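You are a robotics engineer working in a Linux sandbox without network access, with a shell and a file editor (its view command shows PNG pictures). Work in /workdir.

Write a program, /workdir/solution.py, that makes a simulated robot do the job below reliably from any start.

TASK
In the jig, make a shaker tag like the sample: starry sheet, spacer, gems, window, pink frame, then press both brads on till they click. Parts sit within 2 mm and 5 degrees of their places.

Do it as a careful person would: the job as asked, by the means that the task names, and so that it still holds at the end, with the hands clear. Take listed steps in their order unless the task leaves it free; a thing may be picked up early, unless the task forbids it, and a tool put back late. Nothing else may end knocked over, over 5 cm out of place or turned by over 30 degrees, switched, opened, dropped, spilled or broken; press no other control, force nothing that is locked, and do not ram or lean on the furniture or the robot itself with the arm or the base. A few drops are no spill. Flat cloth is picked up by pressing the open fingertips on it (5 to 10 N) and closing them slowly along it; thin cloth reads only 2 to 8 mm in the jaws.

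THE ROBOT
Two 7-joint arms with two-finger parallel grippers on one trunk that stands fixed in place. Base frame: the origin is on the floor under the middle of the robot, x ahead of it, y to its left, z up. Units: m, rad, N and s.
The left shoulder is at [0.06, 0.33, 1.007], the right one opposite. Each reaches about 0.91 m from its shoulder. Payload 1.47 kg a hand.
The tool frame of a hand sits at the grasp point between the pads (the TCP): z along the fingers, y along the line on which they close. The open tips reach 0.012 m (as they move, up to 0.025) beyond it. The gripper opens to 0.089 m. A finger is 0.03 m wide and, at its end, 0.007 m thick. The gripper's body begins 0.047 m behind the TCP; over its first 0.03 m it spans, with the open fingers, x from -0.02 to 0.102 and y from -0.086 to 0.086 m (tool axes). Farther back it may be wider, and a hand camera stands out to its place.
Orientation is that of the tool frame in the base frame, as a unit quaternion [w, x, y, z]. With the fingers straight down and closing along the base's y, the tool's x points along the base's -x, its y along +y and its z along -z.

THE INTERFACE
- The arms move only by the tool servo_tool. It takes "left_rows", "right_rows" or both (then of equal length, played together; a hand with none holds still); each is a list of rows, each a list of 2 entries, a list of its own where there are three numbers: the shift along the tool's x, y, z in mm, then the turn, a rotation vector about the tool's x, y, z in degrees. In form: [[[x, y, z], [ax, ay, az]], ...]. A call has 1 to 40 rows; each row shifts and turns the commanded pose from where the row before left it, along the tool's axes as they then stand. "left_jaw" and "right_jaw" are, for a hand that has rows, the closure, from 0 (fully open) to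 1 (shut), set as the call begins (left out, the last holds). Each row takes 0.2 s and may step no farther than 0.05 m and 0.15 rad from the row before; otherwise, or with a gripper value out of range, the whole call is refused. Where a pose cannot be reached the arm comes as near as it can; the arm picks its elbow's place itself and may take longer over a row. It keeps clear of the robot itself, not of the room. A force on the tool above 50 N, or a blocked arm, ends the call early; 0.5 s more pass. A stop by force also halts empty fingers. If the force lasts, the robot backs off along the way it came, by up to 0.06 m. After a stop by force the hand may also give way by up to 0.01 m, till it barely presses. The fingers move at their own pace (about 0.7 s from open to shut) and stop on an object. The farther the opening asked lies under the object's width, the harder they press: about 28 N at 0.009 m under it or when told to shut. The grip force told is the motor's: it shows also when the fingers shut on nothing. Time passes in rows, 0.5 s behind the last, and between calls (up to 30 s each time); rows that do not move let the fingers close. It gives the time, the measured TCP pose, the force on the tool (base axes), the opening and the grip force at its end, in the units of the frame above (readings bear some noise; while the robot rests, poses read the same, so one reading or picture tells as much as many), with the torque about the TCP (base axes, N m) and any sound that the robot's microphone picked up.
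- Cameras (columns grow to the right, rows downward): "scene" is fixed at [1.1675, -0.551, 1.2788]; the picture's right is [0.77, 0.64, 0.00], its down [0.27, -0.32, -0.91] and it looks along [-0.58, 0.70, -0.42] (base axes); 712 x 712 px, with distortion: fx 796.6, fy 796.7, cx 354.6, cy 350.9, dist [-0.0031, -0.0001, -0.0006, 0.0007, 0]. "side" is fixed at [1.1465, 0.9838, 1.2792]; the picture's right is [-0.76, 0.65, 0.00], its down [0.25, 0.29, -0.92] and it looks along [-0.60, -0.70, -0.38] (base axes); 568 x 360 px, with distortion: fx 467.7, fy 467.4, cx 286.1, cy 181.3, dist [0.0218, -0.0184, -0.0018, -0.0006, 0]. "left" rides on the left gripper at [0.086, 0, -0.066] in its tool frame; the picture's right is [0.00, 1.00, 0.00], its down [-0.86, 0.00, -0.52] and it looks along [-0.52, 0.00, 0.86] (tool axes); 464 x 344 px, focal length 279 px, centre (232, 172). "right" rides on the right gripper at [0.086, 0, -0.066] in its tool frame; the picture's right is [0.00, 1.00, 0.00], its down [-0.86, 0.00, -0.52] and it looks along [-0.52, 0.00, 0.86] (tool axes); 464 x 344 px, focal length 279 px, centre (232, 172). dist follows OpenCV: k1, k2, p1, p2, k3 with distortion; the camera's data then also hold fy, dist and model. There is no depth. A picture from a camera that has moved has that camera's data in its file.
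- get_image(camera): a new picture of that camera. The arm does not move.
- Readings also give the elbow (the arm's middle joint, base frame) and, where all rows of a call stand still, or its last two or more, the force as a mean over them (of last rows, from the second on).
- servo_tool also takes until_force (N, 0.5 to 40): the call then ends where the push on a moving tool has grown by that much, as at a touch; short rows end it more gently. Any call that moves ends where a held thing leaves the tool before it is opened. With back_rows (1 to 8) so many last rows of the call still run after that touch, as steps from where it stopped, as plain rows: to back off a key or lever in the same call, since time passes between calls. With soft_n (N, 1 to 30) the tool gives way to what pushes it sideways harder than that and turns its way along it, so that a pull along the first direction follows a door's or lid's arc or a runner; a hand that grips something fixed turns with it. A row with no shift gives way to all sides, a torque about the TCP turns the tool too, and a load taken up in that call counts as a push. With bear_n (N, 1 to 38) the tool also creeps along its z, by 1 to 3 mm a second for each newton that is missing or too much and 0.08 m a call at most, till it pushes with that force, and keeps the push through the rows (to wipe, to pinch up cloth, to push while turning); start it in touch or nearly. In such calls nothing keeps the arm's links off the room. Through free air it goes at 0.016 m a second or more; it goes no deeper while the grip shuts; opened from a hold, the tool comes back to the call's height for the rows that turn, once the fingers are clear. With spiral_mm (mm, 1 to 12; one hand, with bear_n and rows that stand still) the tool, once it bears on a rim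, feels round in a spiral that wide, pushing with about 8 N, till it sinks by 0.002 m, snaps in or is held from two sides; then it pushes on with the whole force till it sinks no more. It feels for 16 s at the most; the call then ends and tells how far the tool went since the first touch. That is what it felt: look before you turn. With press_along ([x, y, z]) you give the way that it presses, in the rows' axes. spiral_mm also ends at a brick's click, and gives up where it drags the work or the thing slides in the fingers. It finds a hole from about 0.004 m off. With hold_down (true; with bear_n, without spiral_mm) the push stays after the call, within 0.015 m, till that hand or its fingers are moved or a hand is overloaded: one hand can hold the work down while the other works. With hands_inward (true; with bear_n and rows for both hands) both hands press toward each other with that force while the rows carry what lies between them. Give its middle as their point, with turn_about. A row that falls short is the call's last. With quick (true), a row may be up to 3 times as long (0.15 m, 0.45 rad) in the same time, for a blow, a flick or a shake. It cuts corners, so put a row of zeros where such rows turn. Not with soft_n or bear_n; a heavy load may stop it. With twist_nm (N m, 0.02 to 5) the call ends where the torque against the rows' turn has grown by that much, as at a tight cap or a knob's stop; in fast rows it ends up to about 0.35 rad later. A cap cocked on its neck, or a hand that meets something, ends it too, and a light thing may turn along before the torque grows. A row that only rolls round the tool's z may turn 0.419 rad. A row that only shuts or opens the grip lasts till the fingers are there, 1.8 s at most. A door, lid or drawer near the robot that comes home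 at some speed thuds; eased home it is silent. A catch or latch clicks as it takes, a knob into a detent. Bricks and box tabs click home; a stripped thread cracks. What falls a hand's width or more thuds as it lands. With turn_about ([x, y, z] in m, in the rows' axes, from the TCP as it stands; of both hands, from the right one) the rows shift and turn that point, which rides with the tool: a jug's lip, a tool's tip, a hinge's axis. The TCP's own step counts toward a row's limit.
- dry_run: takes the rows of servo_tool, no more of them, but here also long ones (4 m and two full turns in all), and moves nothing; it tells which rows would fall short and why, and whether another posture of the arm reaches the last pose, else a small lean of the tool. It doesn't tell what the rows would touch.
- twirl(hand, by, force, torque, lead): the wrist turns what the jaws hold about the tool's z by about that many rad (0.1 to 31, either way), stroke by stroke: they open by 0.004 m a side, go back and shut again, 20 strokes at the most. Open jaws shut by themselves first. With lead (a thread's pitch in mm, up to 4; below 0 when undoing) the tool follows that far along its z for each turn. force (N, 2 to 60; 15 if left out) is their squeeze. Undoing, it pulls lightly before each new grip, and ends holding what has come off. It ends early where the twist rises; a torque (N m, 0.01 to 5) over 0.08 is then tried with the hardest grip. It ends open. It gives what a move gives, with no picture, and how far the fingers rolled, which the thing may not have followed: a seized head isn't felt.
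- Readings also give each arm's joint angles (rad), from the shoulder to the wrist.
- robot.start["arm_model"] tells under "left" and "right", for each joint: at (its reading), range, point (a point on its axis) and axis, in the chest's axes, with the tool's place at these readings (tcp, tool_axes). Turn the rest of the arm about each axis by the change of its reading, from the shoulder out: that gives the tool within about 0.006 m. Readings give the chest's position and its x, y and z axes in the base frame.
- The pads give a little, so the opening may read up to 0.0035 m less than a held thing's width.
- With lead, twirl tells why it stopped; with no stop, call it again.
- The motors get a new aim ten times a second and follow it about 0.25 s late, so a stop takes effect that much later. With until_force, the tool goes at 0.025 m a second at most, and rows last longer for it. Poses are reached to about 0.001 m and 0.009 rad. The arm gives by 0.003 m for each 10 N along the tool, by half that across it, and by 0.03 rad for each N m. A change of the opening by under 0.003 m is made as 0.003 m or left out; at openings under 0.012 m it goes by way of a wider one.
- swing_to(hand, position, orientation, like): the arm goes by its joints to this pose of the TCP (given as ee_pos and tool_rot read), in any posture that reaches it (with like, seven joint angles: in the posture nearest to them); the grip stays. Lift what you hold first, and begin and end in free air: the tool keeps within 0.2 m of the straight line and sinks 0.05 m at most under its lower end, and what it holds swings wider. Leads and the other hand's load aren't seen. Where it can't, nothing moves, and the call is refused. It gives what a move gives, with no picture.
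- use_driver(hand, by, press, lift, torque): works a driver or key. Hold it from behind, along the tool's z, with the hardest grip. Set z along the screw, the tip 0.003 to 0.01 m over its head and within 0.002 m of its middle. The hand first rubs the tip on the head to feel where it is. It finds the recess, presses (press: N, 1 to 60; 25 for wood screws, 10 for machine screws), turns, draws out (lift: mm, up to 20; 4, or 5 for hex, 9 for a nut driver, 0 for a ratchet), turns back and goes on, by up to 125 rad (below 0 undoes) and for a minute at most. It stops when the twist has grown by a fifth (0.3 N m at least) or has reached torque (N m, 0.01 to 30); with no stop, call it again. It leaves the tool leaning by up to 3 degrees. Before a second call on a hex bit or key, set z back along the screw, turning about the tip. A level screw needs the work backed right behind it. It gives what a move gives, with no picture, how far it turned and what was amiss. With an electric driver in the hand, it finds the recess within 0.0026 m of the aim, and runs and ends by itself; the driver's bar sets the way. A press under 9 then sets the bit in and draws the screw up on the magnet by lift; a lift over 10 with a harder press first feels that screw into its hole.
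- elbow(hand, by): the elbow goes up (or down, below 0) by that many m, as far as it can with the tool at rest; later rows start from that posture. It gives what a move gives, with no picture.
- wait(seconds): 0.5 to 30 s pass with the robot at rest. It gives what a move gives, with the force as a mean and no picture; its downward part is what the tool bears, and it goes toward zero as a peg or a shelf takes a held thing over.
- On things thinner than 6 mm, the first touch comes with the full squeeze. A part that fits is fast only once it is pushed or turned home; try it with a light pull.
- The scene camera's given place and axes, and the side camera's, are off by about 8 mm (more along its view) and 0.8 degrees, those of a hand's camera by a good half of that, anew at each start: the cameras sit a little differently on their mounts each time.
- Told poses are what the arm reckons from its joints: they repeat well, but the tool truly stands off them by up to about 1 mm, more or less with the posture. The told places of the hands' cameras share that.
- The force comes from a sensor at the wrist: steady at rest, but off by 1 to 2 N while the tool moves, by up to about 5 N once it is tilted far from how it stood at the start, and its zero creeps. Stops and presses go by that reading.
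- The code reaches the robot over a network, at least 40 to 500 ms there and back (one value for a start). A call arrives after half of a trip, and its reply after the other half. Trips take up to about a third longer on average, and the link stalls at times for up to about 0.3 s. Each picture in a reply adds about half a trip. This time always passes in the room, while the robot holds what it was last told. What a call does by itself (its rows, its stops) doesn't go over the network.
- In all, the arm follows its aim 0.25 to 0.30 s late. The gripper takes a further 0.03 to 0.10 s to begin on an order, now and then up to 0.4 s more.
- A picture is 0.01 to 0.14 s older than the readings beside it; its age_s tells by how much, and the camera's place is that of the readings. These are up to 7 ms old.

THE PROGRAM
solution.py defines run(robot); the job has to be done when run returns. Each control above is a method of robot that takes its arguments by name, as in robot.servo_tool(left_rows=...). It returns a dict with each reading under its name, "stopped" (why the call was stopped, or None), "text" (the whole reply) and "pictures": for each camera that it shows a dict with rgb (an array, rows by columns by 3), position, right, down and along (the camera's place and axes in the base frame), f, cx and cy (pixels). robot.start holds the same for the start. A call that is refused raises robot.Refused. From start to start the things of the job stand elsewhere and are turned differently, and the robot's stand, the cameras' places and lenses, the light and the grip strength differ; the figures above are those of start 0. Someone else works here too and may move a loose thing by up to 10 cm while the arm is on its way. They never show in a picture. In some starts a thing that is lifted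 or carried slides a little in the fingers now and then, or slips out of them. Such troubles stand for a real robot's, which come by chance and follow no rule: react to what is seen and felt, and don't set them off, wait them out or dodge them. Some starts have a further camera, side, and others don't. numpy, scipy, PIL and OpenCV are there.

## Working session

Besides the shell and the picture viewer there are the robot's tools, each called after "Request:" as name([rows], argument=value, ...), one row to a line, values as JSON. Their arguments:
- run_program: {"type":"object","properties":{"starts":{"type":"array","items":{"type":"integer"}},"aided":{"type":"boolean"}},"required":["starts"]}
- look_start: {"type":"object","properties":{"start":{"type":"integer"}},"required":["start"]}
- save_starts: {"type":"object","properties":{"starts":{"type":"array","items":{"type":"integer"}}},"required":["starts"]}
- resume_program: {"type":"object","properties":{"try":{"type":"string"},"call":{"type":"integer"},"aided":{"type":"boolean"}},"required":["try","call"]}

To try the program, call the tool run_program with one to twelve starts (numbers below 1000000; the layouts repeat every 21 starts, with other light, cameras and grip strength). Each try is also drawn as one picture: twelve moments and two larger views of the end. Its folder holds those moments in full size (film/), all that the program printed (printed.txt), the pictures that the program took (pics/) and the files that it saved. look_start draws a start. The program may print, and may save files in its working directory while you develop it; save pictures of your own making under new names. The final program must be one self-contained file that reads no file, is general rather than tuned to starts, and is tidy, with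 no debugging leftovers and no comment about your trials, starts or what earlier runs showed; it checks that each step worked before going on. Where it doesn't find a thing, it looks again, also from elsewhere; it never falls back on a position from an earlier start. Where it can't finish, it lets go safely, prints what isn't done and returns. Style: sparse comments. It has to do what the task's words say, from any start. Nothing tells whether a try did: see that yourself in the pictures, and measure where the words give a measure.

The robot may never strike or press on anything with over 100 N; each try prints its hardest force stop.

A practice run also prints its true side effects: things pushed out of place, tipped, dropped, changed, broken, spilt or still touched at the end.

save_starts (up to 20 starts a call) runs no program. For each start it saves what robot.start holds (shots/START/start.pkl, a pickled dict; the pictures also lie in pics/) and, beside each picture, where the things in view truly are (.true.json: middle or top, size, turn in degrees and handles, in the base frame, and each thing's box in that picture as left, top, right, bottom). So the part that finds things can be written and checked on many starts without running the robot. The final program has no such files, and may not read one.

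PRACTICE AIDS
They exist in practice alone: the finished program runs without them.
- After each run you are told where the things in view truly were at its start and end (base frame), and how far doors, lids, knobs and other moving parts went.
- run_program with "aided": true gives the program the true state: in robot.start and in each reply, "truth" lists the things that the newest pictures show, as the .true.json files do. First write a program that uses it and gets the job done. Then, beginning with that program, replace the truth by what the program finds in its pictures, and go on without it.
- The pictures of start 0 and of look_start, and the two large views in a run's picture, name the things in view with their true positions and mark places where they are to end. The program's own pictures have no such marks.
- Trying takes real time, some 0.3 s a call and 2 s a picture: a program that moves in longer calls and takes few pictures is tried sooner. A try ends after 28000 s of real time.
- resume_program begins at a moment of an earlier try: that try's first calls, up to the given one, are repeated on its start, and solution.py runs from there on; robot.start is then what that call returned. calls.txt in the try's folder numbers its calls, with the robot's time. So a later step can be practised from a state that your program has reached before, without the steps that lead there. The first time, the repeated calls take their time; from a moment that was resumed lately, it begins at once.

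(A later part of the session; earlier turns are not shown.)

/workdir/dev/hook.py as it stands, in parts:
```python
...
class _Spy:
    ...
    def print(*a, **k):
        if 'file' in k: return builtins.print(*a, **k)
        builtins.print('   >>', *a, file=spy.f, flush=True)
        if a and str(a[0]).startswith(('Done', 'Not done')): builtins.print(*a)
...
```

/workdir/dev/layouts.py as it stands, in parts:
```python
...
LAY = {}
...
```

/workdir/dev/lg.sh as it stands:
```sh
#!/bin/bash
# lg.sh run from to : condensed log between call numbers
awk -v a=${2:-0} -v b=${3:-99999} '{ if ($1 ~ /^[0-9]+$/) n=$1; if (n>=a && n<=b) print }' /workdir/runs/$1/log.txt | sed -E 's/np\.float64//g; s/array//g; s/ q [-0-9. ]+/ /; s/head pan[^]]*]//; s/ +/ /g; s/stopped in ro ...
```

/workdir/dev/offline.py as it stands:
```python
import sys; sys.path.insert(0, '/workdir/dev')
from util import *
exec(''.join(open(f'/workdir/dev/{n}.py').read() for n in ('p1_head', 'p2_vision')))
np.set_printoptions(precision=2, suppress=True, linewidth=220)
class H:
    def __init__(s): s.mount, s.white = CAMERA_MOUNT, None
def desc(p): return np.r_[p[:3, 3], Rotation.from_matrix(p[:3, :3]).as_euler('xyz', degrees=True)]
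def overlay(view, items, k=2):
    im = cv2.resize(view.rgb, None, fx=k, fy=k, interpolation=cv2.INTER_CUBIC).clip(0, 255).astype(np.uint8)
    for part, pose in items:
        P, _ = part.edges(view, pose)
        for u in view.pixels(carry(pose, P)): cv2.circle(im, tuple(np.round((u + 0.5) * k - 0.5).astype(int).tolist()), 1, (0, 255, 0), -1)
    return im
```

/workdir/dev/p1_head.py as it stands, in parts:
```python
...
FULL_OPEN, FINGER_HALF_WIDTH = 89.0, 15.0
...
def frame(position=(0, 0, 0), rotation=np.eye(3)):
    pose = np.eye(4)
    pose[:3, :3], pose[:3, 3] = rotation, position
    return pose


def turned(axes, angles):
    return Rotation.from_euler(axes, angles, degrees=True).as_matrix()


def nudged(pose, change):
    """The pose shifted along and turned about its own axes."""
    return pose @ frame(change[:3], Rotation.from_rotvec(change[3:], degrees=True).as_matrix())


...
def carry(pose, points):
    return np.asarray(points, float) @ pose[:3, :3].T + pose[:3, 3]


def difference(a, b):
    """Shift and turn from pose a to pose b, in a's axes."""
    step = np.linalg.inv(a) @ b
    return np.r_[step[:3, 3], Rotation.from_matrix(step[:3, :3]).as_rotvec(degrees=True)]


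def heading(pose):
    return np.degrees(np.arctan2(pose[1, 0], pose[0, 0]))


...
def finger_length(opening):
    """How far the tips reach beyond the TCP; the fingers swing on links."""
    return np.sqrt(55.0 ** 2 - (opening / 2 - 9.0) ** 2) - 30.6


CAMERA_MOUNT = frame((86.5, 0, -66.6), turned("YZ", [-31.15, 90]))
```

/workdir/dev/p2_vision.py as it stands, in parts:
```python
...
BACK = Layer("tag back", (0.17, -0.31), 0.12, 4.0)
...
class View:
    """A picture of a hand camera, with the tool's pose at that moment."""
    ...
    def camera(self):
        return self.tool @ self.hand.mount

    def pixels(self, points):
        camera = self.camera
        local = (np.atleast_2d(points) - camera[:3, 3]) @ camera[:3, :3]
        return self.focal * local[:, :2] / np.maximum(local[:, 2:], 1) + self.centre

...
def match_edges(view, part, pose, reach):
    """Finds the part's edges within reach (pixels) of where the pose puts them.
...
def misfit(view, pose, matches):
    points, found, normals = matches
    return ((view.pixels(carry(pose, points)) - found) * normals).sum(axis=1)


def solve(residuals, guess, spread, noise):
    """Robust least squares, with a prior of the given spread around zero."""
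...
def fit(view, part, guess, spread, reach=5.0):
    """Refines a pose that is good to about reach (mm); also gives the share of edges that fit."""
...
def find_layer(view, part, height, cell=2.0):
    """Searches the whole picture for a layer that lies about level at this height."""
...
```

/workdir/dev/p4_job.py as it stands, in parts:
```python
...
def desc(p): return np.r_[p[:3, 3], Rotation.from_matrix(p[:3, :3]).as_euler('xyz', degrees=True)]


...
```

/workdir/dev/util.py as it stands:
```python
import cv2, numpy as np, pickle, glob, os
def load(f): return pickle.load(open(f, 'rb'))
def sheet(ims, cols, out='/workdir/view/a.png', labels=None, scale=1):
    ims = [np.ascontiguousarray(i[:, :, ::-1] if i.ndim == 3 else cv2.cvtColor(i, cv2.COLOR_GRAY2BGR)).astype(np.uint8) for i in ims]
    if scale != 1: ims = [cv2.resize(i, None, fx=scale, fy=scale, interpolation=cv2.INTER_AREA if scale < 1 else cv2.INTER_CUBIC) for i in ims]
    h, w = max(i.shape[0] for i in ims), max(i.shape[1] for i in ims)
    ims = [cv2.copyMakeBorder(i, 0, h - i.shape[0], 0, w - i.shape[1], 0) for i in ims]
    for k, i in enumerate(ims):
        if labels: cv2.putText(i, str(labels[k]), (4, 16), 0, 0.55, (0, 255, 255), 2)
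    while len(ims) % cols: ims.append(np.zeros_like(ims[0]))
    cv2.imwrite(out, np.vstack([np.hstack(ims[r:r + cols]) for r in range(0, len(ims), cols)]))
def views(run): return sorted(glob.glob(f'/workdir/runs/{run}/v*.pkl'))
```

View /workdir/view/a.png

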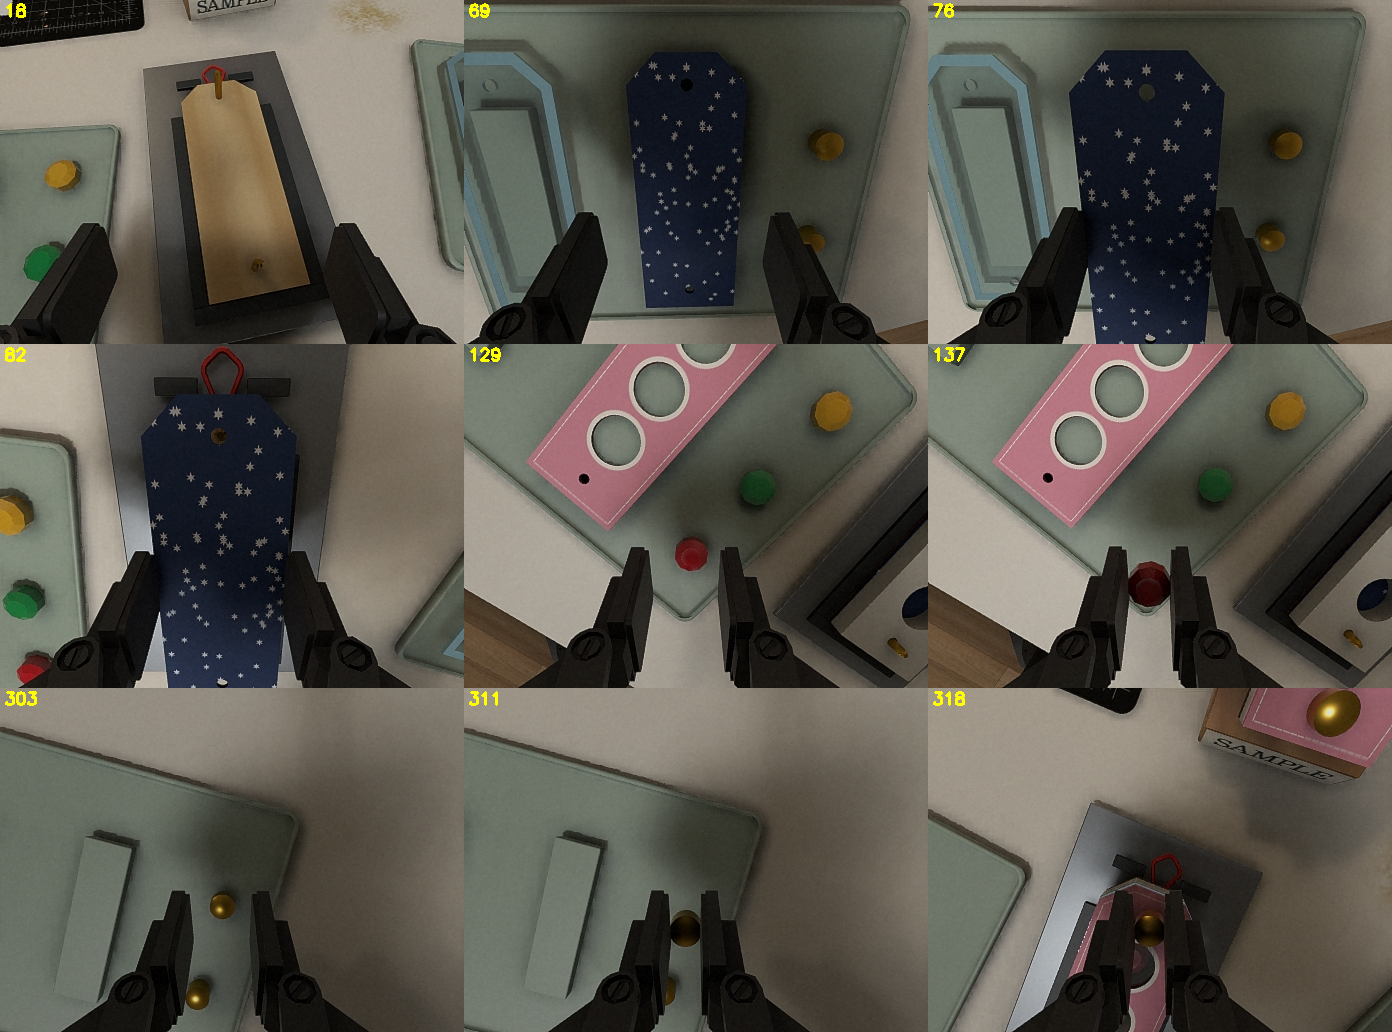

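```bash
cd /workdir/dev && cat > t3.py <<'E'
from offline import *
import re
def calviews(run):
    out={'left':[], 'right':[]}
    last=None
    for l in open(f'/workdir/runs/{run}/log.txt'):
        w=l.split()
        if len(w)>1 and w[1]=='IMG': last=int(w[0])
        if 'spot tag back' in l and last:
            p=load(f'/workdir/runs/{run}/v{last:03d}.pkl')
            if last not in [q['n'] for q in out[p['side']]]: p['n']=last; out[p['side']].append(p)
    return out
if __name__=='__main__':
    ims=[]
    for run in ('015_start8','015_start2','015_start5'):
        v=calviews(run)
        for s in v:
            m=np.mean([p['rgb'] for p in v[s]],axis=0)
            print(run,s,len(v[s]),v[s][0]['opening'],v[s][0]['f'])
            m=(m/m.max())**0.7*255
            ims.append(np.hstack([m[205:335,50:150],m[205:335,314:414]]))
    sheet(ims,3,scale=2.5)
E
python t3.py; ls ../runs/009_start0 | head -30; head -30 ../runs/009_start0/log.txt | cut -c1-150
```

```text
015_start8 left 8 0.0888 279.3
015_start8 right 7 0.0888 279.3
015_start2 left 8 0.0888 279.3
015_start2 right 7 0.0888 279.3
015_start5 left 8 0.0887 279.3
015_start5 right 7 0.0887 279.3
calls.txt
film
film.png
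log.txt
pics
printed.txt
solution.py
v005.pkl
v006.pkl
v010.pkl
v011.pkl
v016.pkl
v019.pkl
v022.pkl
v025.pkl
v028.pkl
v032.pkl
v036.pkl
v039.pkl
v042.pkl
v048.pkl
v051.pkl
v054.pkl
v057.pkl
v060.pkl
v063.pkl
v066.pkl
1 swing l t4 520.5 519.8 979.9 F [-0.6, -0.1, 0.1] o89.0 g0 q -0.5 -0.1 0.1 2.2 0.0 0.8 -0.1 
   >> 648.8420577334944 [  60.   330.1 1007. ] True
2 swing r t7 519.7 -520.7 980.3 F [0.1, 0.0, -0.1] o89.0 g0 q -0.3 -0.1 -0.1 2.2 0.0 0.8 -0.0 
   >> 648.8323554274915 [  60.  -329.9 1007. ] True
3 swing l t9 641.0 269.7 998.4 F [-0.8, -0.4, 0.9] o89.0 g0 q 0.1 0.0 0.0 2.1 -0.1 0.5 0.2 
5 IMG left
6 IMG left
7 swing l t12 517.7 521.1 980.2 F [-0.6, 0.1, 0.3] o89.0 g0 q -0.4 -0.1 -0.0 2.2 0.0 0.8 -0.1 
8 swing r t15 641.5 -140.7 998.7 F [0.0, -0.3, -0.1] o89.0 g0 q 0.8 0.2 -0.5 2.0 -0.2 0.5 0.5 
10 IMG right
11 IMG right
12 swing r t20 520.0 -517.5 979.8 F [0.2, -0.2, -0.2] o89.0 g0 q -0.4 -0.1 -0.0 2.2 0.0 0.8 -0.1 
   >> {'starry sheet': {'name': 'starry sheet', 'centre': [0.683, -0.118, 0.773], 'size': [0.056, 0.15, 0.002], 'yaw': -70.0, 'tilt': 0, 'foot_top_z':
13 swing l t23 649.0 119.8 917.5 F [-0.7, -0.4, 1.2] o89.0 g0 q 0.9 0.3 -0.5 2.0 -0.1 0.3 0.5 
14 servo l t24 648.8 121.2 836.3 F [-1.0, -0.7, 1.1] o89.0 g0 q 0.8 0.5 -0.5 2.1 -0.1 0.1 0.5 
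16 IMG left
17 servo l t27 654.4 100.6 827.2 F [-1.0, -0.8, 0.5] o89.0 g0 q 1.1 0.7 -0.8 1.8 -0.0 0.5 1.1 
19 IMG left
20 servo l t32 673.8 158.2 827.0 F [0.7, -0.3, 1.9] o89.0 g0 q -0.6 0.8 0.8 1.8 -0.2 0.5 -1.0 
22 IMG left
23 servo l t36 627.9 141.9 815.9 F [0.3, -1.5, 2.5] o89.0 g0 q -0.2 0.7 0.7 2.3 0.3 -0.8 -0.6 
25 IMG left
26 servo l t40 676.2 125.5 846.8 F [-0.3, -0.1, 0.8] o89.0 g0 q 0.8 0.7 -0.6 1.6 0.5 0.8 -0.3 
28 IMG left
29 servo l t43 649.2 122.6 917.0 F [-0.8, 0.0, 0.9] o89.0 g0 q 1.2 0.5 -0.9 2.0 0.4 0.4 0.2 
   >> True
30 servo l t45 816.4 99.7 907.6 F [0.4, -0.9, 2.7] o89.0 g0 q 0.2 0.8 0.2 1.6 0.3 -0.3 -0.4 
32 IMG left
33 servo l t48 648.8 122.1 916.4 F [-0.8, -0.5, 1.1] o89.0 g0 q 1.3 0.5 -0.9 2.0 0.4 0.4 0.1 
34 servo l t51 642.7 331.5 836.1 F [-0.5, 0.1, 1.1] o89.0 g0 q 0.9 0.6 -0.8 2.2 0.6 0.1 0.0 
```

View /workdir/view/a.png

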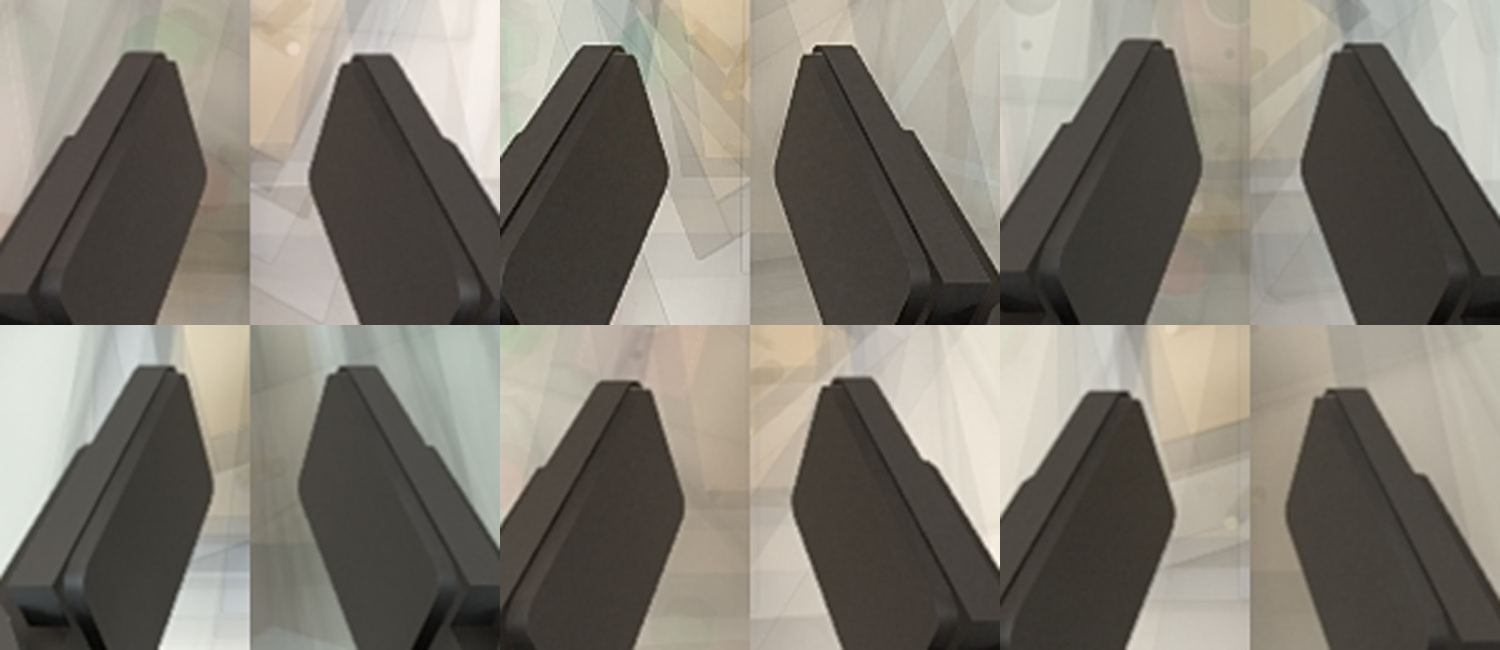

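```bash
cd /workdir/dev && cat > t4.py <<'E'
from offline import *
import json, copy
from layouts import LAY
runs=sorted(glob.glob('/workdir/runs/009_start*')+glob.glob('/workdir/runs/015_start*'))
data=[]
for run in runs:
    st=int(run.split('start')[-1]); hands={s:H() for s in ('left','right')}; got={s:[] for s in hands}
    truth=LAY[st%21]['tag back']
    for f in sorted(glob.glob(run+'/v*.pkl')):
        n=int(f[-7:-4])
        if n>70: break
        p=load(f)
        if p['side'] not in hands or p['opening']<0.088: continue
        v=View(hands[p['side']],p)
        pose,s=find_layer(v,BACK,770)
        if s>0.6 and np.linalg.norm(pose[:3,3]-v.camera[:3,3])<230: got[p['side']].append((p,pose))
    for s in hands:
        if len(got[s])>=4: data.append((os.path.basename(run),s,got[s],hands[s].white)); print(os.path.basename(run),s,len(got[s]),got[s][0][0]['opening'])
pickle.dump(data,open('/tmp/cal.pkl','wb'))
E
time python t4.py; python -c "
from layouts import LAY
print(LAY[0]['tag back'])"; grep -h "cal" ../runs/009_start*/log.txt | head -5 | cut -c1-200
```

```text
009_start0 left 5 0.089
009_start0 right 4 0.089
009_start11 left 5 0.0887
009_start11 right 5 0.0887
009_start14 left 5 0.0888
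009_start14 right 5 0.0888
009_start18 left 5 0.0887
009_start18 right 4 0.0887
{'name': 'tag back', 'centre': [0.701, 0.12, 0.78], 'size': [0.056, 0.172, 0.031], 'yaw': -90.0, 'tilt': 0, 'foot_top_z': [0.765, 0.795], 'box': [173, 201, 210, 270]}Traceback (most recent call last):
  File "/workdir/dev/t4.py", line 8, in <module>
    truth=LAY[st%21]['tag back']
          ~~~~~~~~~~^^^^^^^^^^^^
KeyError: 'tag back'

real	0m16.405s
user	0m16.277s
sys	0m0.169s
```

```bash
cd /workdir/dev && sed -i "/truth=LAY/d" t4.py && time python t4.py | wc -l && cat > t5.py <<'E'
from offline import *
import copy
data=load('/tmp/cal.pkl')
class Fingers(Part):
    def __init__(s, k):
        super().__init__("fingers", None, None, None)
        o, L = FULL_OPEN/2, finger_length(FULL_OPEN)
        lines=[((15,o+3.3,L+k[0]),(15,o+6.0,L+k[0]),5), ((11,o+k[4],L-1.5+k[1]),(-9,o+k[4],L-1.5+k[1]),10),
               ((-14+k[2],o+k[4],L-6),(-14+k[2],o+k[4],L-20),10), ((15,o+7+k[3],L-11),(15,o+7+k[3],L-2),8)]
        P=[];T=[];s.idx=[]
        for side in (1,-1):
            for i,(a,b,n) in enumerate(lines):
                a,b=np.array(a)*(1,side,1),np.array(b)*(1,side,1)
                P.append(np.linspace(a,b,n)); T.append(np.tile((b-a)/np.linalg.norm(b-a)*side*(-1 if i==0 else 1),(n,1))); s.idx+= [i]*n
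        s.points,s.tangents,s.idx=np.vstack(P),np.vstack(T),np.array(s.idx)
    def edges(self, view, pose):
        way = view.pixels(carry(pose, self.points + 0.1 * self.tangents)) - view.pixels(carry(pose, self.points))
        return self.points, way[:, ::-1] * (-1, 1) / np.linalg.norm(way, axis=1)[:, None]
def blend(h,ps,F):
    v=View(h,{**ps[0],'rgb':np.mean([p['rgb'] for p in ps],axis=0)})
    v.cache[F]=np.clip(2-2.2*v.light/np.median(v.light),0,1)
    return v
if __name__=='__main__':
    F=Fingers(np.zeros(5)); ims=[]
    for run,s,got,white in data[:3]:
        h=H(); h.white=white
        v=blend(h,[p for p,_ in got],F)
        pose,sup=fit(v,F,v.tool,(8,8,8,.01,.01,.01),8)
        print(run,s,difference(v.tool,pose),sup)
        im=overlay(v,[(F,pose)],3)
        P,N=F.edges(v,pose)
        for u,n in zip(v.pixels(carry(pose,P))[::4],N[::4]): cv2.line(im,tuple((u*3+1).astype(int).tolist()),tuple((u*3+1+12*n).astype(int).tolist()),(255,0,0))
        ims.append(im[600:])
    sheet(ims,1)
E
python t5.py
```

```text
27
009_start0 left [-1.07 -0.52 -3.67 -0.    0.    0.  ] 0.4696969696969697
009_start0 right [-1.16 -1.61  1.29  0.    0.   -0.  ] 0.6363636363636364
009_start11 left [ 3.68 -2.9  -7.4   0.    0.   -0.  ] 0.5454545454545454
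real	0m53.506s
user	0m52.818s
sys	0m0.420s
```

View /workdir/view/a.png

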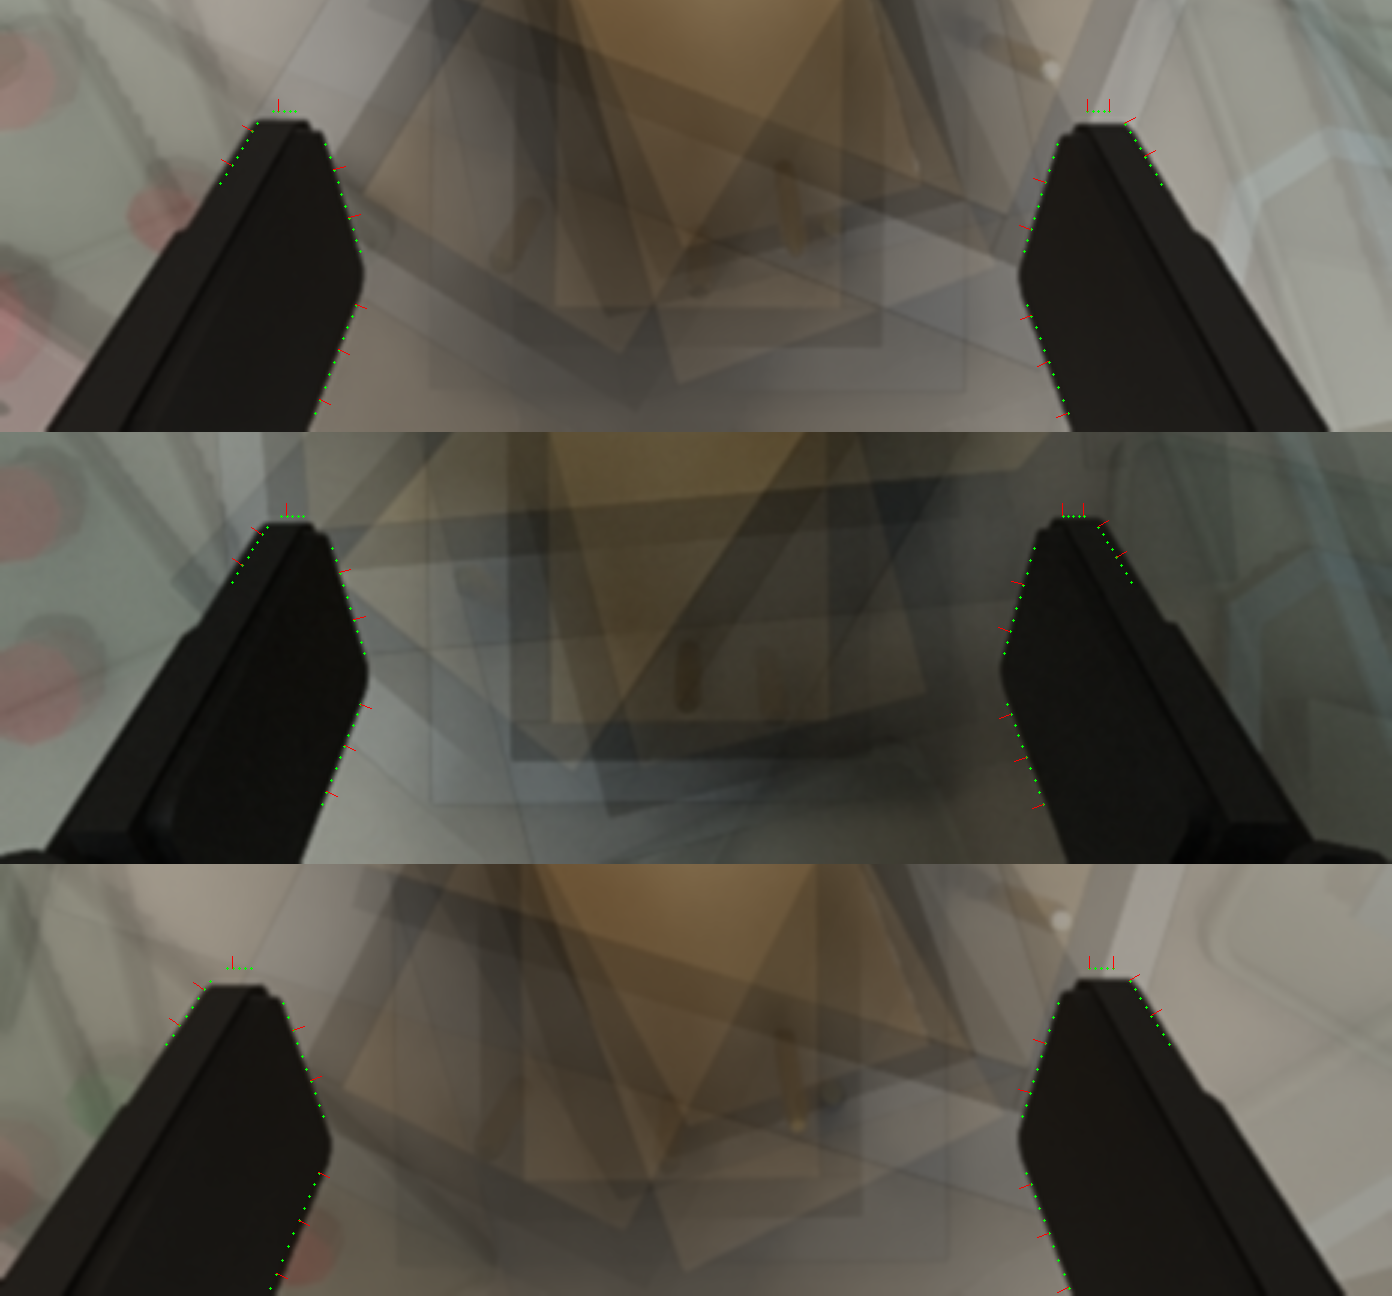

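```bash
cd /workdir/dev && cat > t6.py <<'E'
from t5 import *
from scipy.optimize import least_squares
def blend(h,ps,F):
    v=View(h,{**ps[0],'rgb':np.max([p['rgb'] for p in ps],axis=0)})
    v.cache[F]=np.clip(2-2.5*v.light/np.median(v.light),0,1)
    return v
k=np.array([-1.5,0,0,0.5,0])
SIG=np.array([.7,.7,.7,.35,.35,.15])
S=[]
for run,s,got,white in data:
    h=H(); h.white=white
    vs=[View(h,p) for p,_ in got]
    seen=[(v.tool,np.linalg.inv(v.camera)@fit(v,BACK,pose,(10,10,10,3,3,5))[0]) for v,(_,pose) in zip(vs,got)]
    S.append(dict(run=run,s=s,h=h,seen=seen,guess=frame(got[0][1][:3,3],turned('z',heading(got[0][1]))),got=got))
def back_res(d,c):
    m=nudged(CAMERA_MOUNT,c[:6]); b=nudged(d['guess'],np.r_[c[6:9],0,0,c[9]])
    return np.concatenate([difference(b,t@m@p)/SIG for t,p in d['seen']])
PR=np.array([8,8,8,.7,.7,.7,50,50,50,9])
for d in S:
    r=least_squares(lambda c:np.r_[back_res(d,c),c/PR],np.zeros(10),loss='soft_l1'); d['c0']=r.x
for it in range(4):
    F=Fingers(k)
    for d in S:
        h=d['h']; h.mount=CAMERA_MOUNT
        v=d['v']=blend(h,[p for p,_ in d['got']],F)
        pose,sup=fit(v,F,v.tool,(8,8,8,.5,.5,.5),8)
        P,found,N=match_edges(v,F,pose,1.5 if it>1 else 3)
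        d['m']=(np.array([np.argmin(np.linalg.norm(F.points-p,axis=1)) for p in P]),found,N); d['sup']=sup
    def fres(d,c,F):
        d['h'].mount=nudged(CAMERA_MOUNT,c[:6]); i,f,n=d['m']
        return misfit(d['v'],d['v'].tool,(F.points[i],f,n))
    # Gauss-Newton with Schur complement on the shared constants
    for inner in range(2):
        A=np.zeros((5,5)); g=np.zeros(5); F=Fingers(k); Fk=[Fingers(k+0.05*e) for e in np.eye(5)]
        for d in S:
            fun=lambda c,F=F:np.r_[back_res(d,c),c/PR,fres(d,c,F)/0.5]
            r=least_squares(fun,d.get('c',d['c0']),loss='soft_l1',max_nfev=6); d['c']=r.x
            e=fun(r.x); w=(1+e**2)**-.25
            J=np.array([(fun(r.x+0.01*u)-e)/0.01 for u in np.eye(10)]).T*w[:,None]
            K=np.array([(fun(r.x,f)-e)/0.05 for f in Fk]).T*w[:,None]
            K=K-J@np.linalg.lstsq(J,K,rcond=None)[0]
            A+=K.T@K; g+=K.T@(e*w)
        k=k-np.linalg.solve(A+np.eye(5)*1,g)
    print(k)
F=Fingers(k)
for d in S:
    c=d['c']; e=fres(d,c,F); i=d['m'][0]
    print(d['run'][4:],d['s'][0],'%.2f'%d['sup'],c[:6],'d',(c-d['c0'])[:6],'rms %.2f'%e.std(), 'back',desc(nudged(d['guess'],np.r_[c[6:9],0,0,c[9]]))[[0,1,2,5]], '%.2f'%np.sqrt(np.mean(back_res(d,c)**2)))
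D=np.array([d['c']-d['c0'] for d in S]); print(D.mean(0),D.std(0))
E
time python t6.py; python -c "
from layouts import LAY
for i in LAY: print(i, LAY[i].get('tag back',{}).get('centre'), end='; ')"
```

```text
[-1.16  0.9  -0.97  0.45  0.16]
[-1.16  1.02 -1.15  0.47  0.22]
[-1.09  1.83 -2.22  0.46  0.73]
[-1.05  1.83 -2.17  0.47  0.72]
start0 l 0.97 [ 0.17 -2.14  2.83  0.54  0.1  -0.26] d [ 0.16 -0.18  0.01 -0.03 -0.03 -0.82] rms 0.17 back [691.25 119.44 770.48  -0.06] 0.45
start0 r 1.00 [ 1.67  0.37 -0.98  0.13  0.1   0.37] d [-0.59  1.16 -0.13  0.14  0.09  0.58] rms 0.19 back [689.57 119.69 770.48   0.24] 0.89
start11 l 0.94 [ 2.83 -1.38  8.76 -0.09  0.12  0.41] d [-0.05  0.06 -0.21  0.03  0.03 -0.91] rms 0.18 back [690.62  71.35 770.84   0.11] 0.62
start11 r 0.95 [-1.3  -5.82 -1.32  0.31  0.07 -0.18] d [-0.26 -0.28 -0.41 -0.07  0.03  0.62] rms 0.19 back [691.2   70.62 771.06   0.06] 0.57
start14 l 1.00 [ -1.01  -2.27 -11.15  -0.17   0.34  -0.05] d [ 0.02  0.06 -0.03  0.03 -0.02 -0.9 ] rms 0.15 back [638.64 -30.75 770.53   0.  ] 0.77
start14 r 1.00 [-2.82  1.88  8.48  0.05  0.26 -0.06] d [-0.1   0.39  0.06  0.04  0.01  0.73] rms 0.15 back [638.48 -29.37 770.63  -0.01] 0.76
start18 l 1.00 [  0.66   4.34 -11.19  -0.24  -0.16   0.29] d [ 0.46  0.55  0.98  0.06 -0.03 -0.34] rms 0.16 back [689.45 120.29 769.52  -0.04] 0.54
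start18 r 1.00 [ 1.24 -0.88 -5.22 -0.01  0.07 -0.25] d [ 0.26  0.13 -1.17 -0.04  0.04  0.35] rms 0.16 back [688.97 121.74 771.25  -0.07] 0.59
start2 l 1.00 [-0.89  2.34 -5.28  0.02  0.13 -0.38] d [-0.24 -0.2  -0.54  0.01  0.03 -0.58] rms 0.18 back [740.21 171.09 769.75  -0.04] 0.53
start20 l 1.00 [ -1.65   2.69 -11.04   0.12   0.36  -0.34] d [ 0.28  0.87  3.72  0.07 -0.   -0.49] rms 0.18 back [691.84 170.29 768.25  -0.01] 0.76
start20 r 1.00 [ 0.49 -3.29 -5.82  0.25  0.21 -0.29] d [ 0.24  0.63  0.27  0.17 -0.05  0.38] rms 0.22 back [690.54 169.63 771.3    0.11] 0.96
start33 l 1.00 [-1.21  5.6   3.9  -0.02 -0.27  0.25] d [ 0.06  0.18  0.21 -0.02  0.02 -0.36] rms 0.18 back [738.79  68.52 770.74  -0.08] 0.37
start33 r 1.00 [ 2.49 -0.37 -2.37  0.35 -0.49 -0.51] d [-0.44 -0.1   0.22 -0.03  0.07  0.1 ] rms 0.19 back [738.2   69.94 770.69  -0.04] 0.51
start5 l 1.00 [ 1.77  0.44 -3.12 -0.15  0.18  0.24] d [ 0.29 -0.11  0.07  0.02 -0.05 -0.79] rms 0.15 back [689.85 168.61 770.57   0.07] 0.64
start5 r 1.00 [ 3.61 -1.46 -2.25 -0.42 -0.01  0.21] d [-0.38  0.11 -0.6   0.06  0.09  0.86] rms 0.14 back [689.44 168.55 770.46   0.01] 0.64
start7 l 1.00 [-1.33  3.87 -0.72 -0.03 -0.1   0.08] d [ 0.04  0.26  0.14  0.07 -0.03 -0.64] rms 0.18 back [740.53  70.68 770.36   0.02] 0.52
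start7 r 1.00 [-1.44 -0.71 -0.9   0.19 -0.17  0.17] d [ 0.28 -1.06 -0.89 -0.07 -0.02  0.39] rms 0.16 back [742.04  69.07 770.86  -0.24] 0.97
start8 l 1.00 [-0.46 -0.34 -3.93 -0.52 -0.4  -0.08] d [ 0.34  0.33 -0.64  0.07 -0.1  -0.66] rms 0.19 back [741.14 -30.36 770.75  -0.12] 0.58
start8 r 1.00 [ 4.37  2.77 -3.9   0.43  0.25 -0.04] d [-0.23 -0.39 -0.62 -0.08  0.02  0.58] rms 0.20 back [740.4  -31.69 770.89  -0.11] 0.69
start0 l 0.97 [ 0.2  -2.2   2.87  0.5   0.09 -0.26] d [ 0.04  0.05 -0.01 -0.01 -0.02 -0.21] rms 0.15 back [691.2  119.48 770.45  -0.07] 0.45
start0 r 1.00 [ 1.54  0.14 -0.95  0.    0.16  0.38] d [-1.27  0.54  1.14  0.05  0.05  0.2 ] rms 0.18 back [689.78 119.12 771.02   0.12] 1.56
start2 l 1.00 [-0.85  2.57 -5.35  0.15  0.1  -0.38] d [-0.69 -0.65  0.22 -0.01  0.03 -0.01] rms 0.18 back [740.29 171.15 769.89  -0.  ] 0.78
start2 r 1.00 [-1.84  2.53 -9.04  0.37  0.28 -0.09] d [ 0.12 -0.71 -2.01 -0.03  0.    0.04] rms 0.18 back [740.98 169.89 770.99   0.02] 0.82
start5 l 1.00 [ 1.81  0.35 -3.07 -0.2   0.17  0.25] d [-0.17 -0.25 -0.11 -0.02 -0.01 -0.13] rms 0.15 back [689.7  168.58 770.65   0.05] 0.56
start5 r 1.00 [ 3.66 -1.22 -2.32 -0.28 -0.03  0.23] d [-0.28 -0.93 -0.32 -0.07 -0.01 -0.09] rms 0.14 back [689.74 168.63 770.91  -0.01] 0.87
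start8 l 1.00 [-0.5  -0.26 -3.93 -0.5  -0.4  -0.13] d [ 0.25  0.36 -0.17  0.03 -0.08 -0.21] rms 0.22 back [740.99 -30.33 770.82  -0.06] 0.57
start8 r 1.00 [ 4.2   2.67 -3.87  0.39  0.33 -0.04] d [ 0.11 -0.03 -0.14 -0.02  0.    0.14] rms 0.20 back [740.3  -31.85 771.08  -0.11] 0.49
[-0.06  0.03 -0.04  0.01  0.   -0.08 -0.03  0.05  0.04  0.08] [0.37 0.51 0.95 0.06 0.05 0.52 0.29 0.23 0.94 0.51]
3 [0.701, 0.07, 0.78]; 18 [0.701, 0.12, 0.78]; 2 None; 12 [0.751, 0.07, 0.78]; 8 [0.751, -0.03, 0.78]; 5 [0.701, 0.17, 0.78]; 17 [0.751, -0.03, 0.78]; 14 [0.651, -0.03, 0.78]; 6 [0.651, -0.03, 0.78]; 0 [0.701, 0.12, 0.78]; 9 [0.701, 0.12, 0.78]; 11 [0.701, 0.07, 0.78]; 4 [0.701, 0.07, 0.78]; 13 [0.701, 0.02, 0.78]; 19 [0.651, 0.02, 0.78]; 15 [0.701, 0.12, 0.78]; 7 None; 10 [0.701, 0.07, 0.78]; 1 [0.651, 0.07, 0.78]; 20 None; 16 [0.701, 0.17, 0.78]; 
real	0m10.294s
user	0m10.059s
sys	0m0.292s
```

```bash
cd /workdir/dev && cat > t7.py <<'E'
from offline import *
import re
# crops of every round seen near the fingers
ims=[];lab=[]
for run in ['015_start0','015_start2','015_start5','015_start8']:
    last=None; prev=[]
    for l in open(f'/workdir/runs/{run}/log.txt'):
        w=l.split()
        if len(w)>1 and w[1]=='IMG': last=int(w[0])
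        if '>> PUT' in l and ('gem' in l or 'brad' in l):
            for n in (last,last+8):
                f=f'/workdir/runs/{run}/v{n:03d}.pkl'
                if os.path.exists(f):
                    ims.append(load(f)['rgb'][175:275,182:282]); lab.append(run[-1]+':%d'%n)
for n in (149,152,155,158,161,164):
    f=f'/workdir/runs/015_start2/v{n:03d}.pkl'
    if os.path.exists(f): ims.append(load(f)['rgb'][150:250,182:282]); lab.append('2:%d'%n)
sheet([(255*(i/255)**0.7) for i in ims],8,labels=lab,scale=1.9)
E
python t7.py; ./lg.sh 015_start2 143 170 | grep -v '^[0-9]* servo' | head -40
```

```text
143 IMG left
 >> RESULT red gem [-1.77 0.88 -0.04 0. -0. -0. ] 0.44
146 IMG left
 >> RESULT red gem [ 0.59 0.41 0.07 -0. 0. -0. ] 1.0
 >> spot gold gem []
 >> spot gold gem [(([729.18, 293.01, 762.16]), (1.0))]
149 IMG left
 >> spot gold gem [(([726.52, 293.36, 758.55]), (0.69))]
152 IMG left
 >> spot gold gem []
155 IMG left
 >> spot gold gem [(([729.3 , 293.48, 762.03]), (0.94))]
158 IMG left
 >> spot gold gem [(([725.43, 292.94, 756.83]), (0.72))]
161 IMG left
 >> spot gold gem []
163 swing l t210 518.8 518.6 979.6 F [-0.3, 0.3, 0.1] o30.9 g0 
164 swing r t211 642.2 -144.7 989.7 F [-0.1, -0.6, 0.3] o88.8 g0 
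167 IMG right
 >> spot gold gem []
169 swing r t217 519.7 -518.8 979.4 F [0.2, -0.7, 0.3] o88.8 g0 
170 swing l t219 643.8 74.9 992.9 F [-0.5, 0.1, 0.4] o30.9 g0 
```

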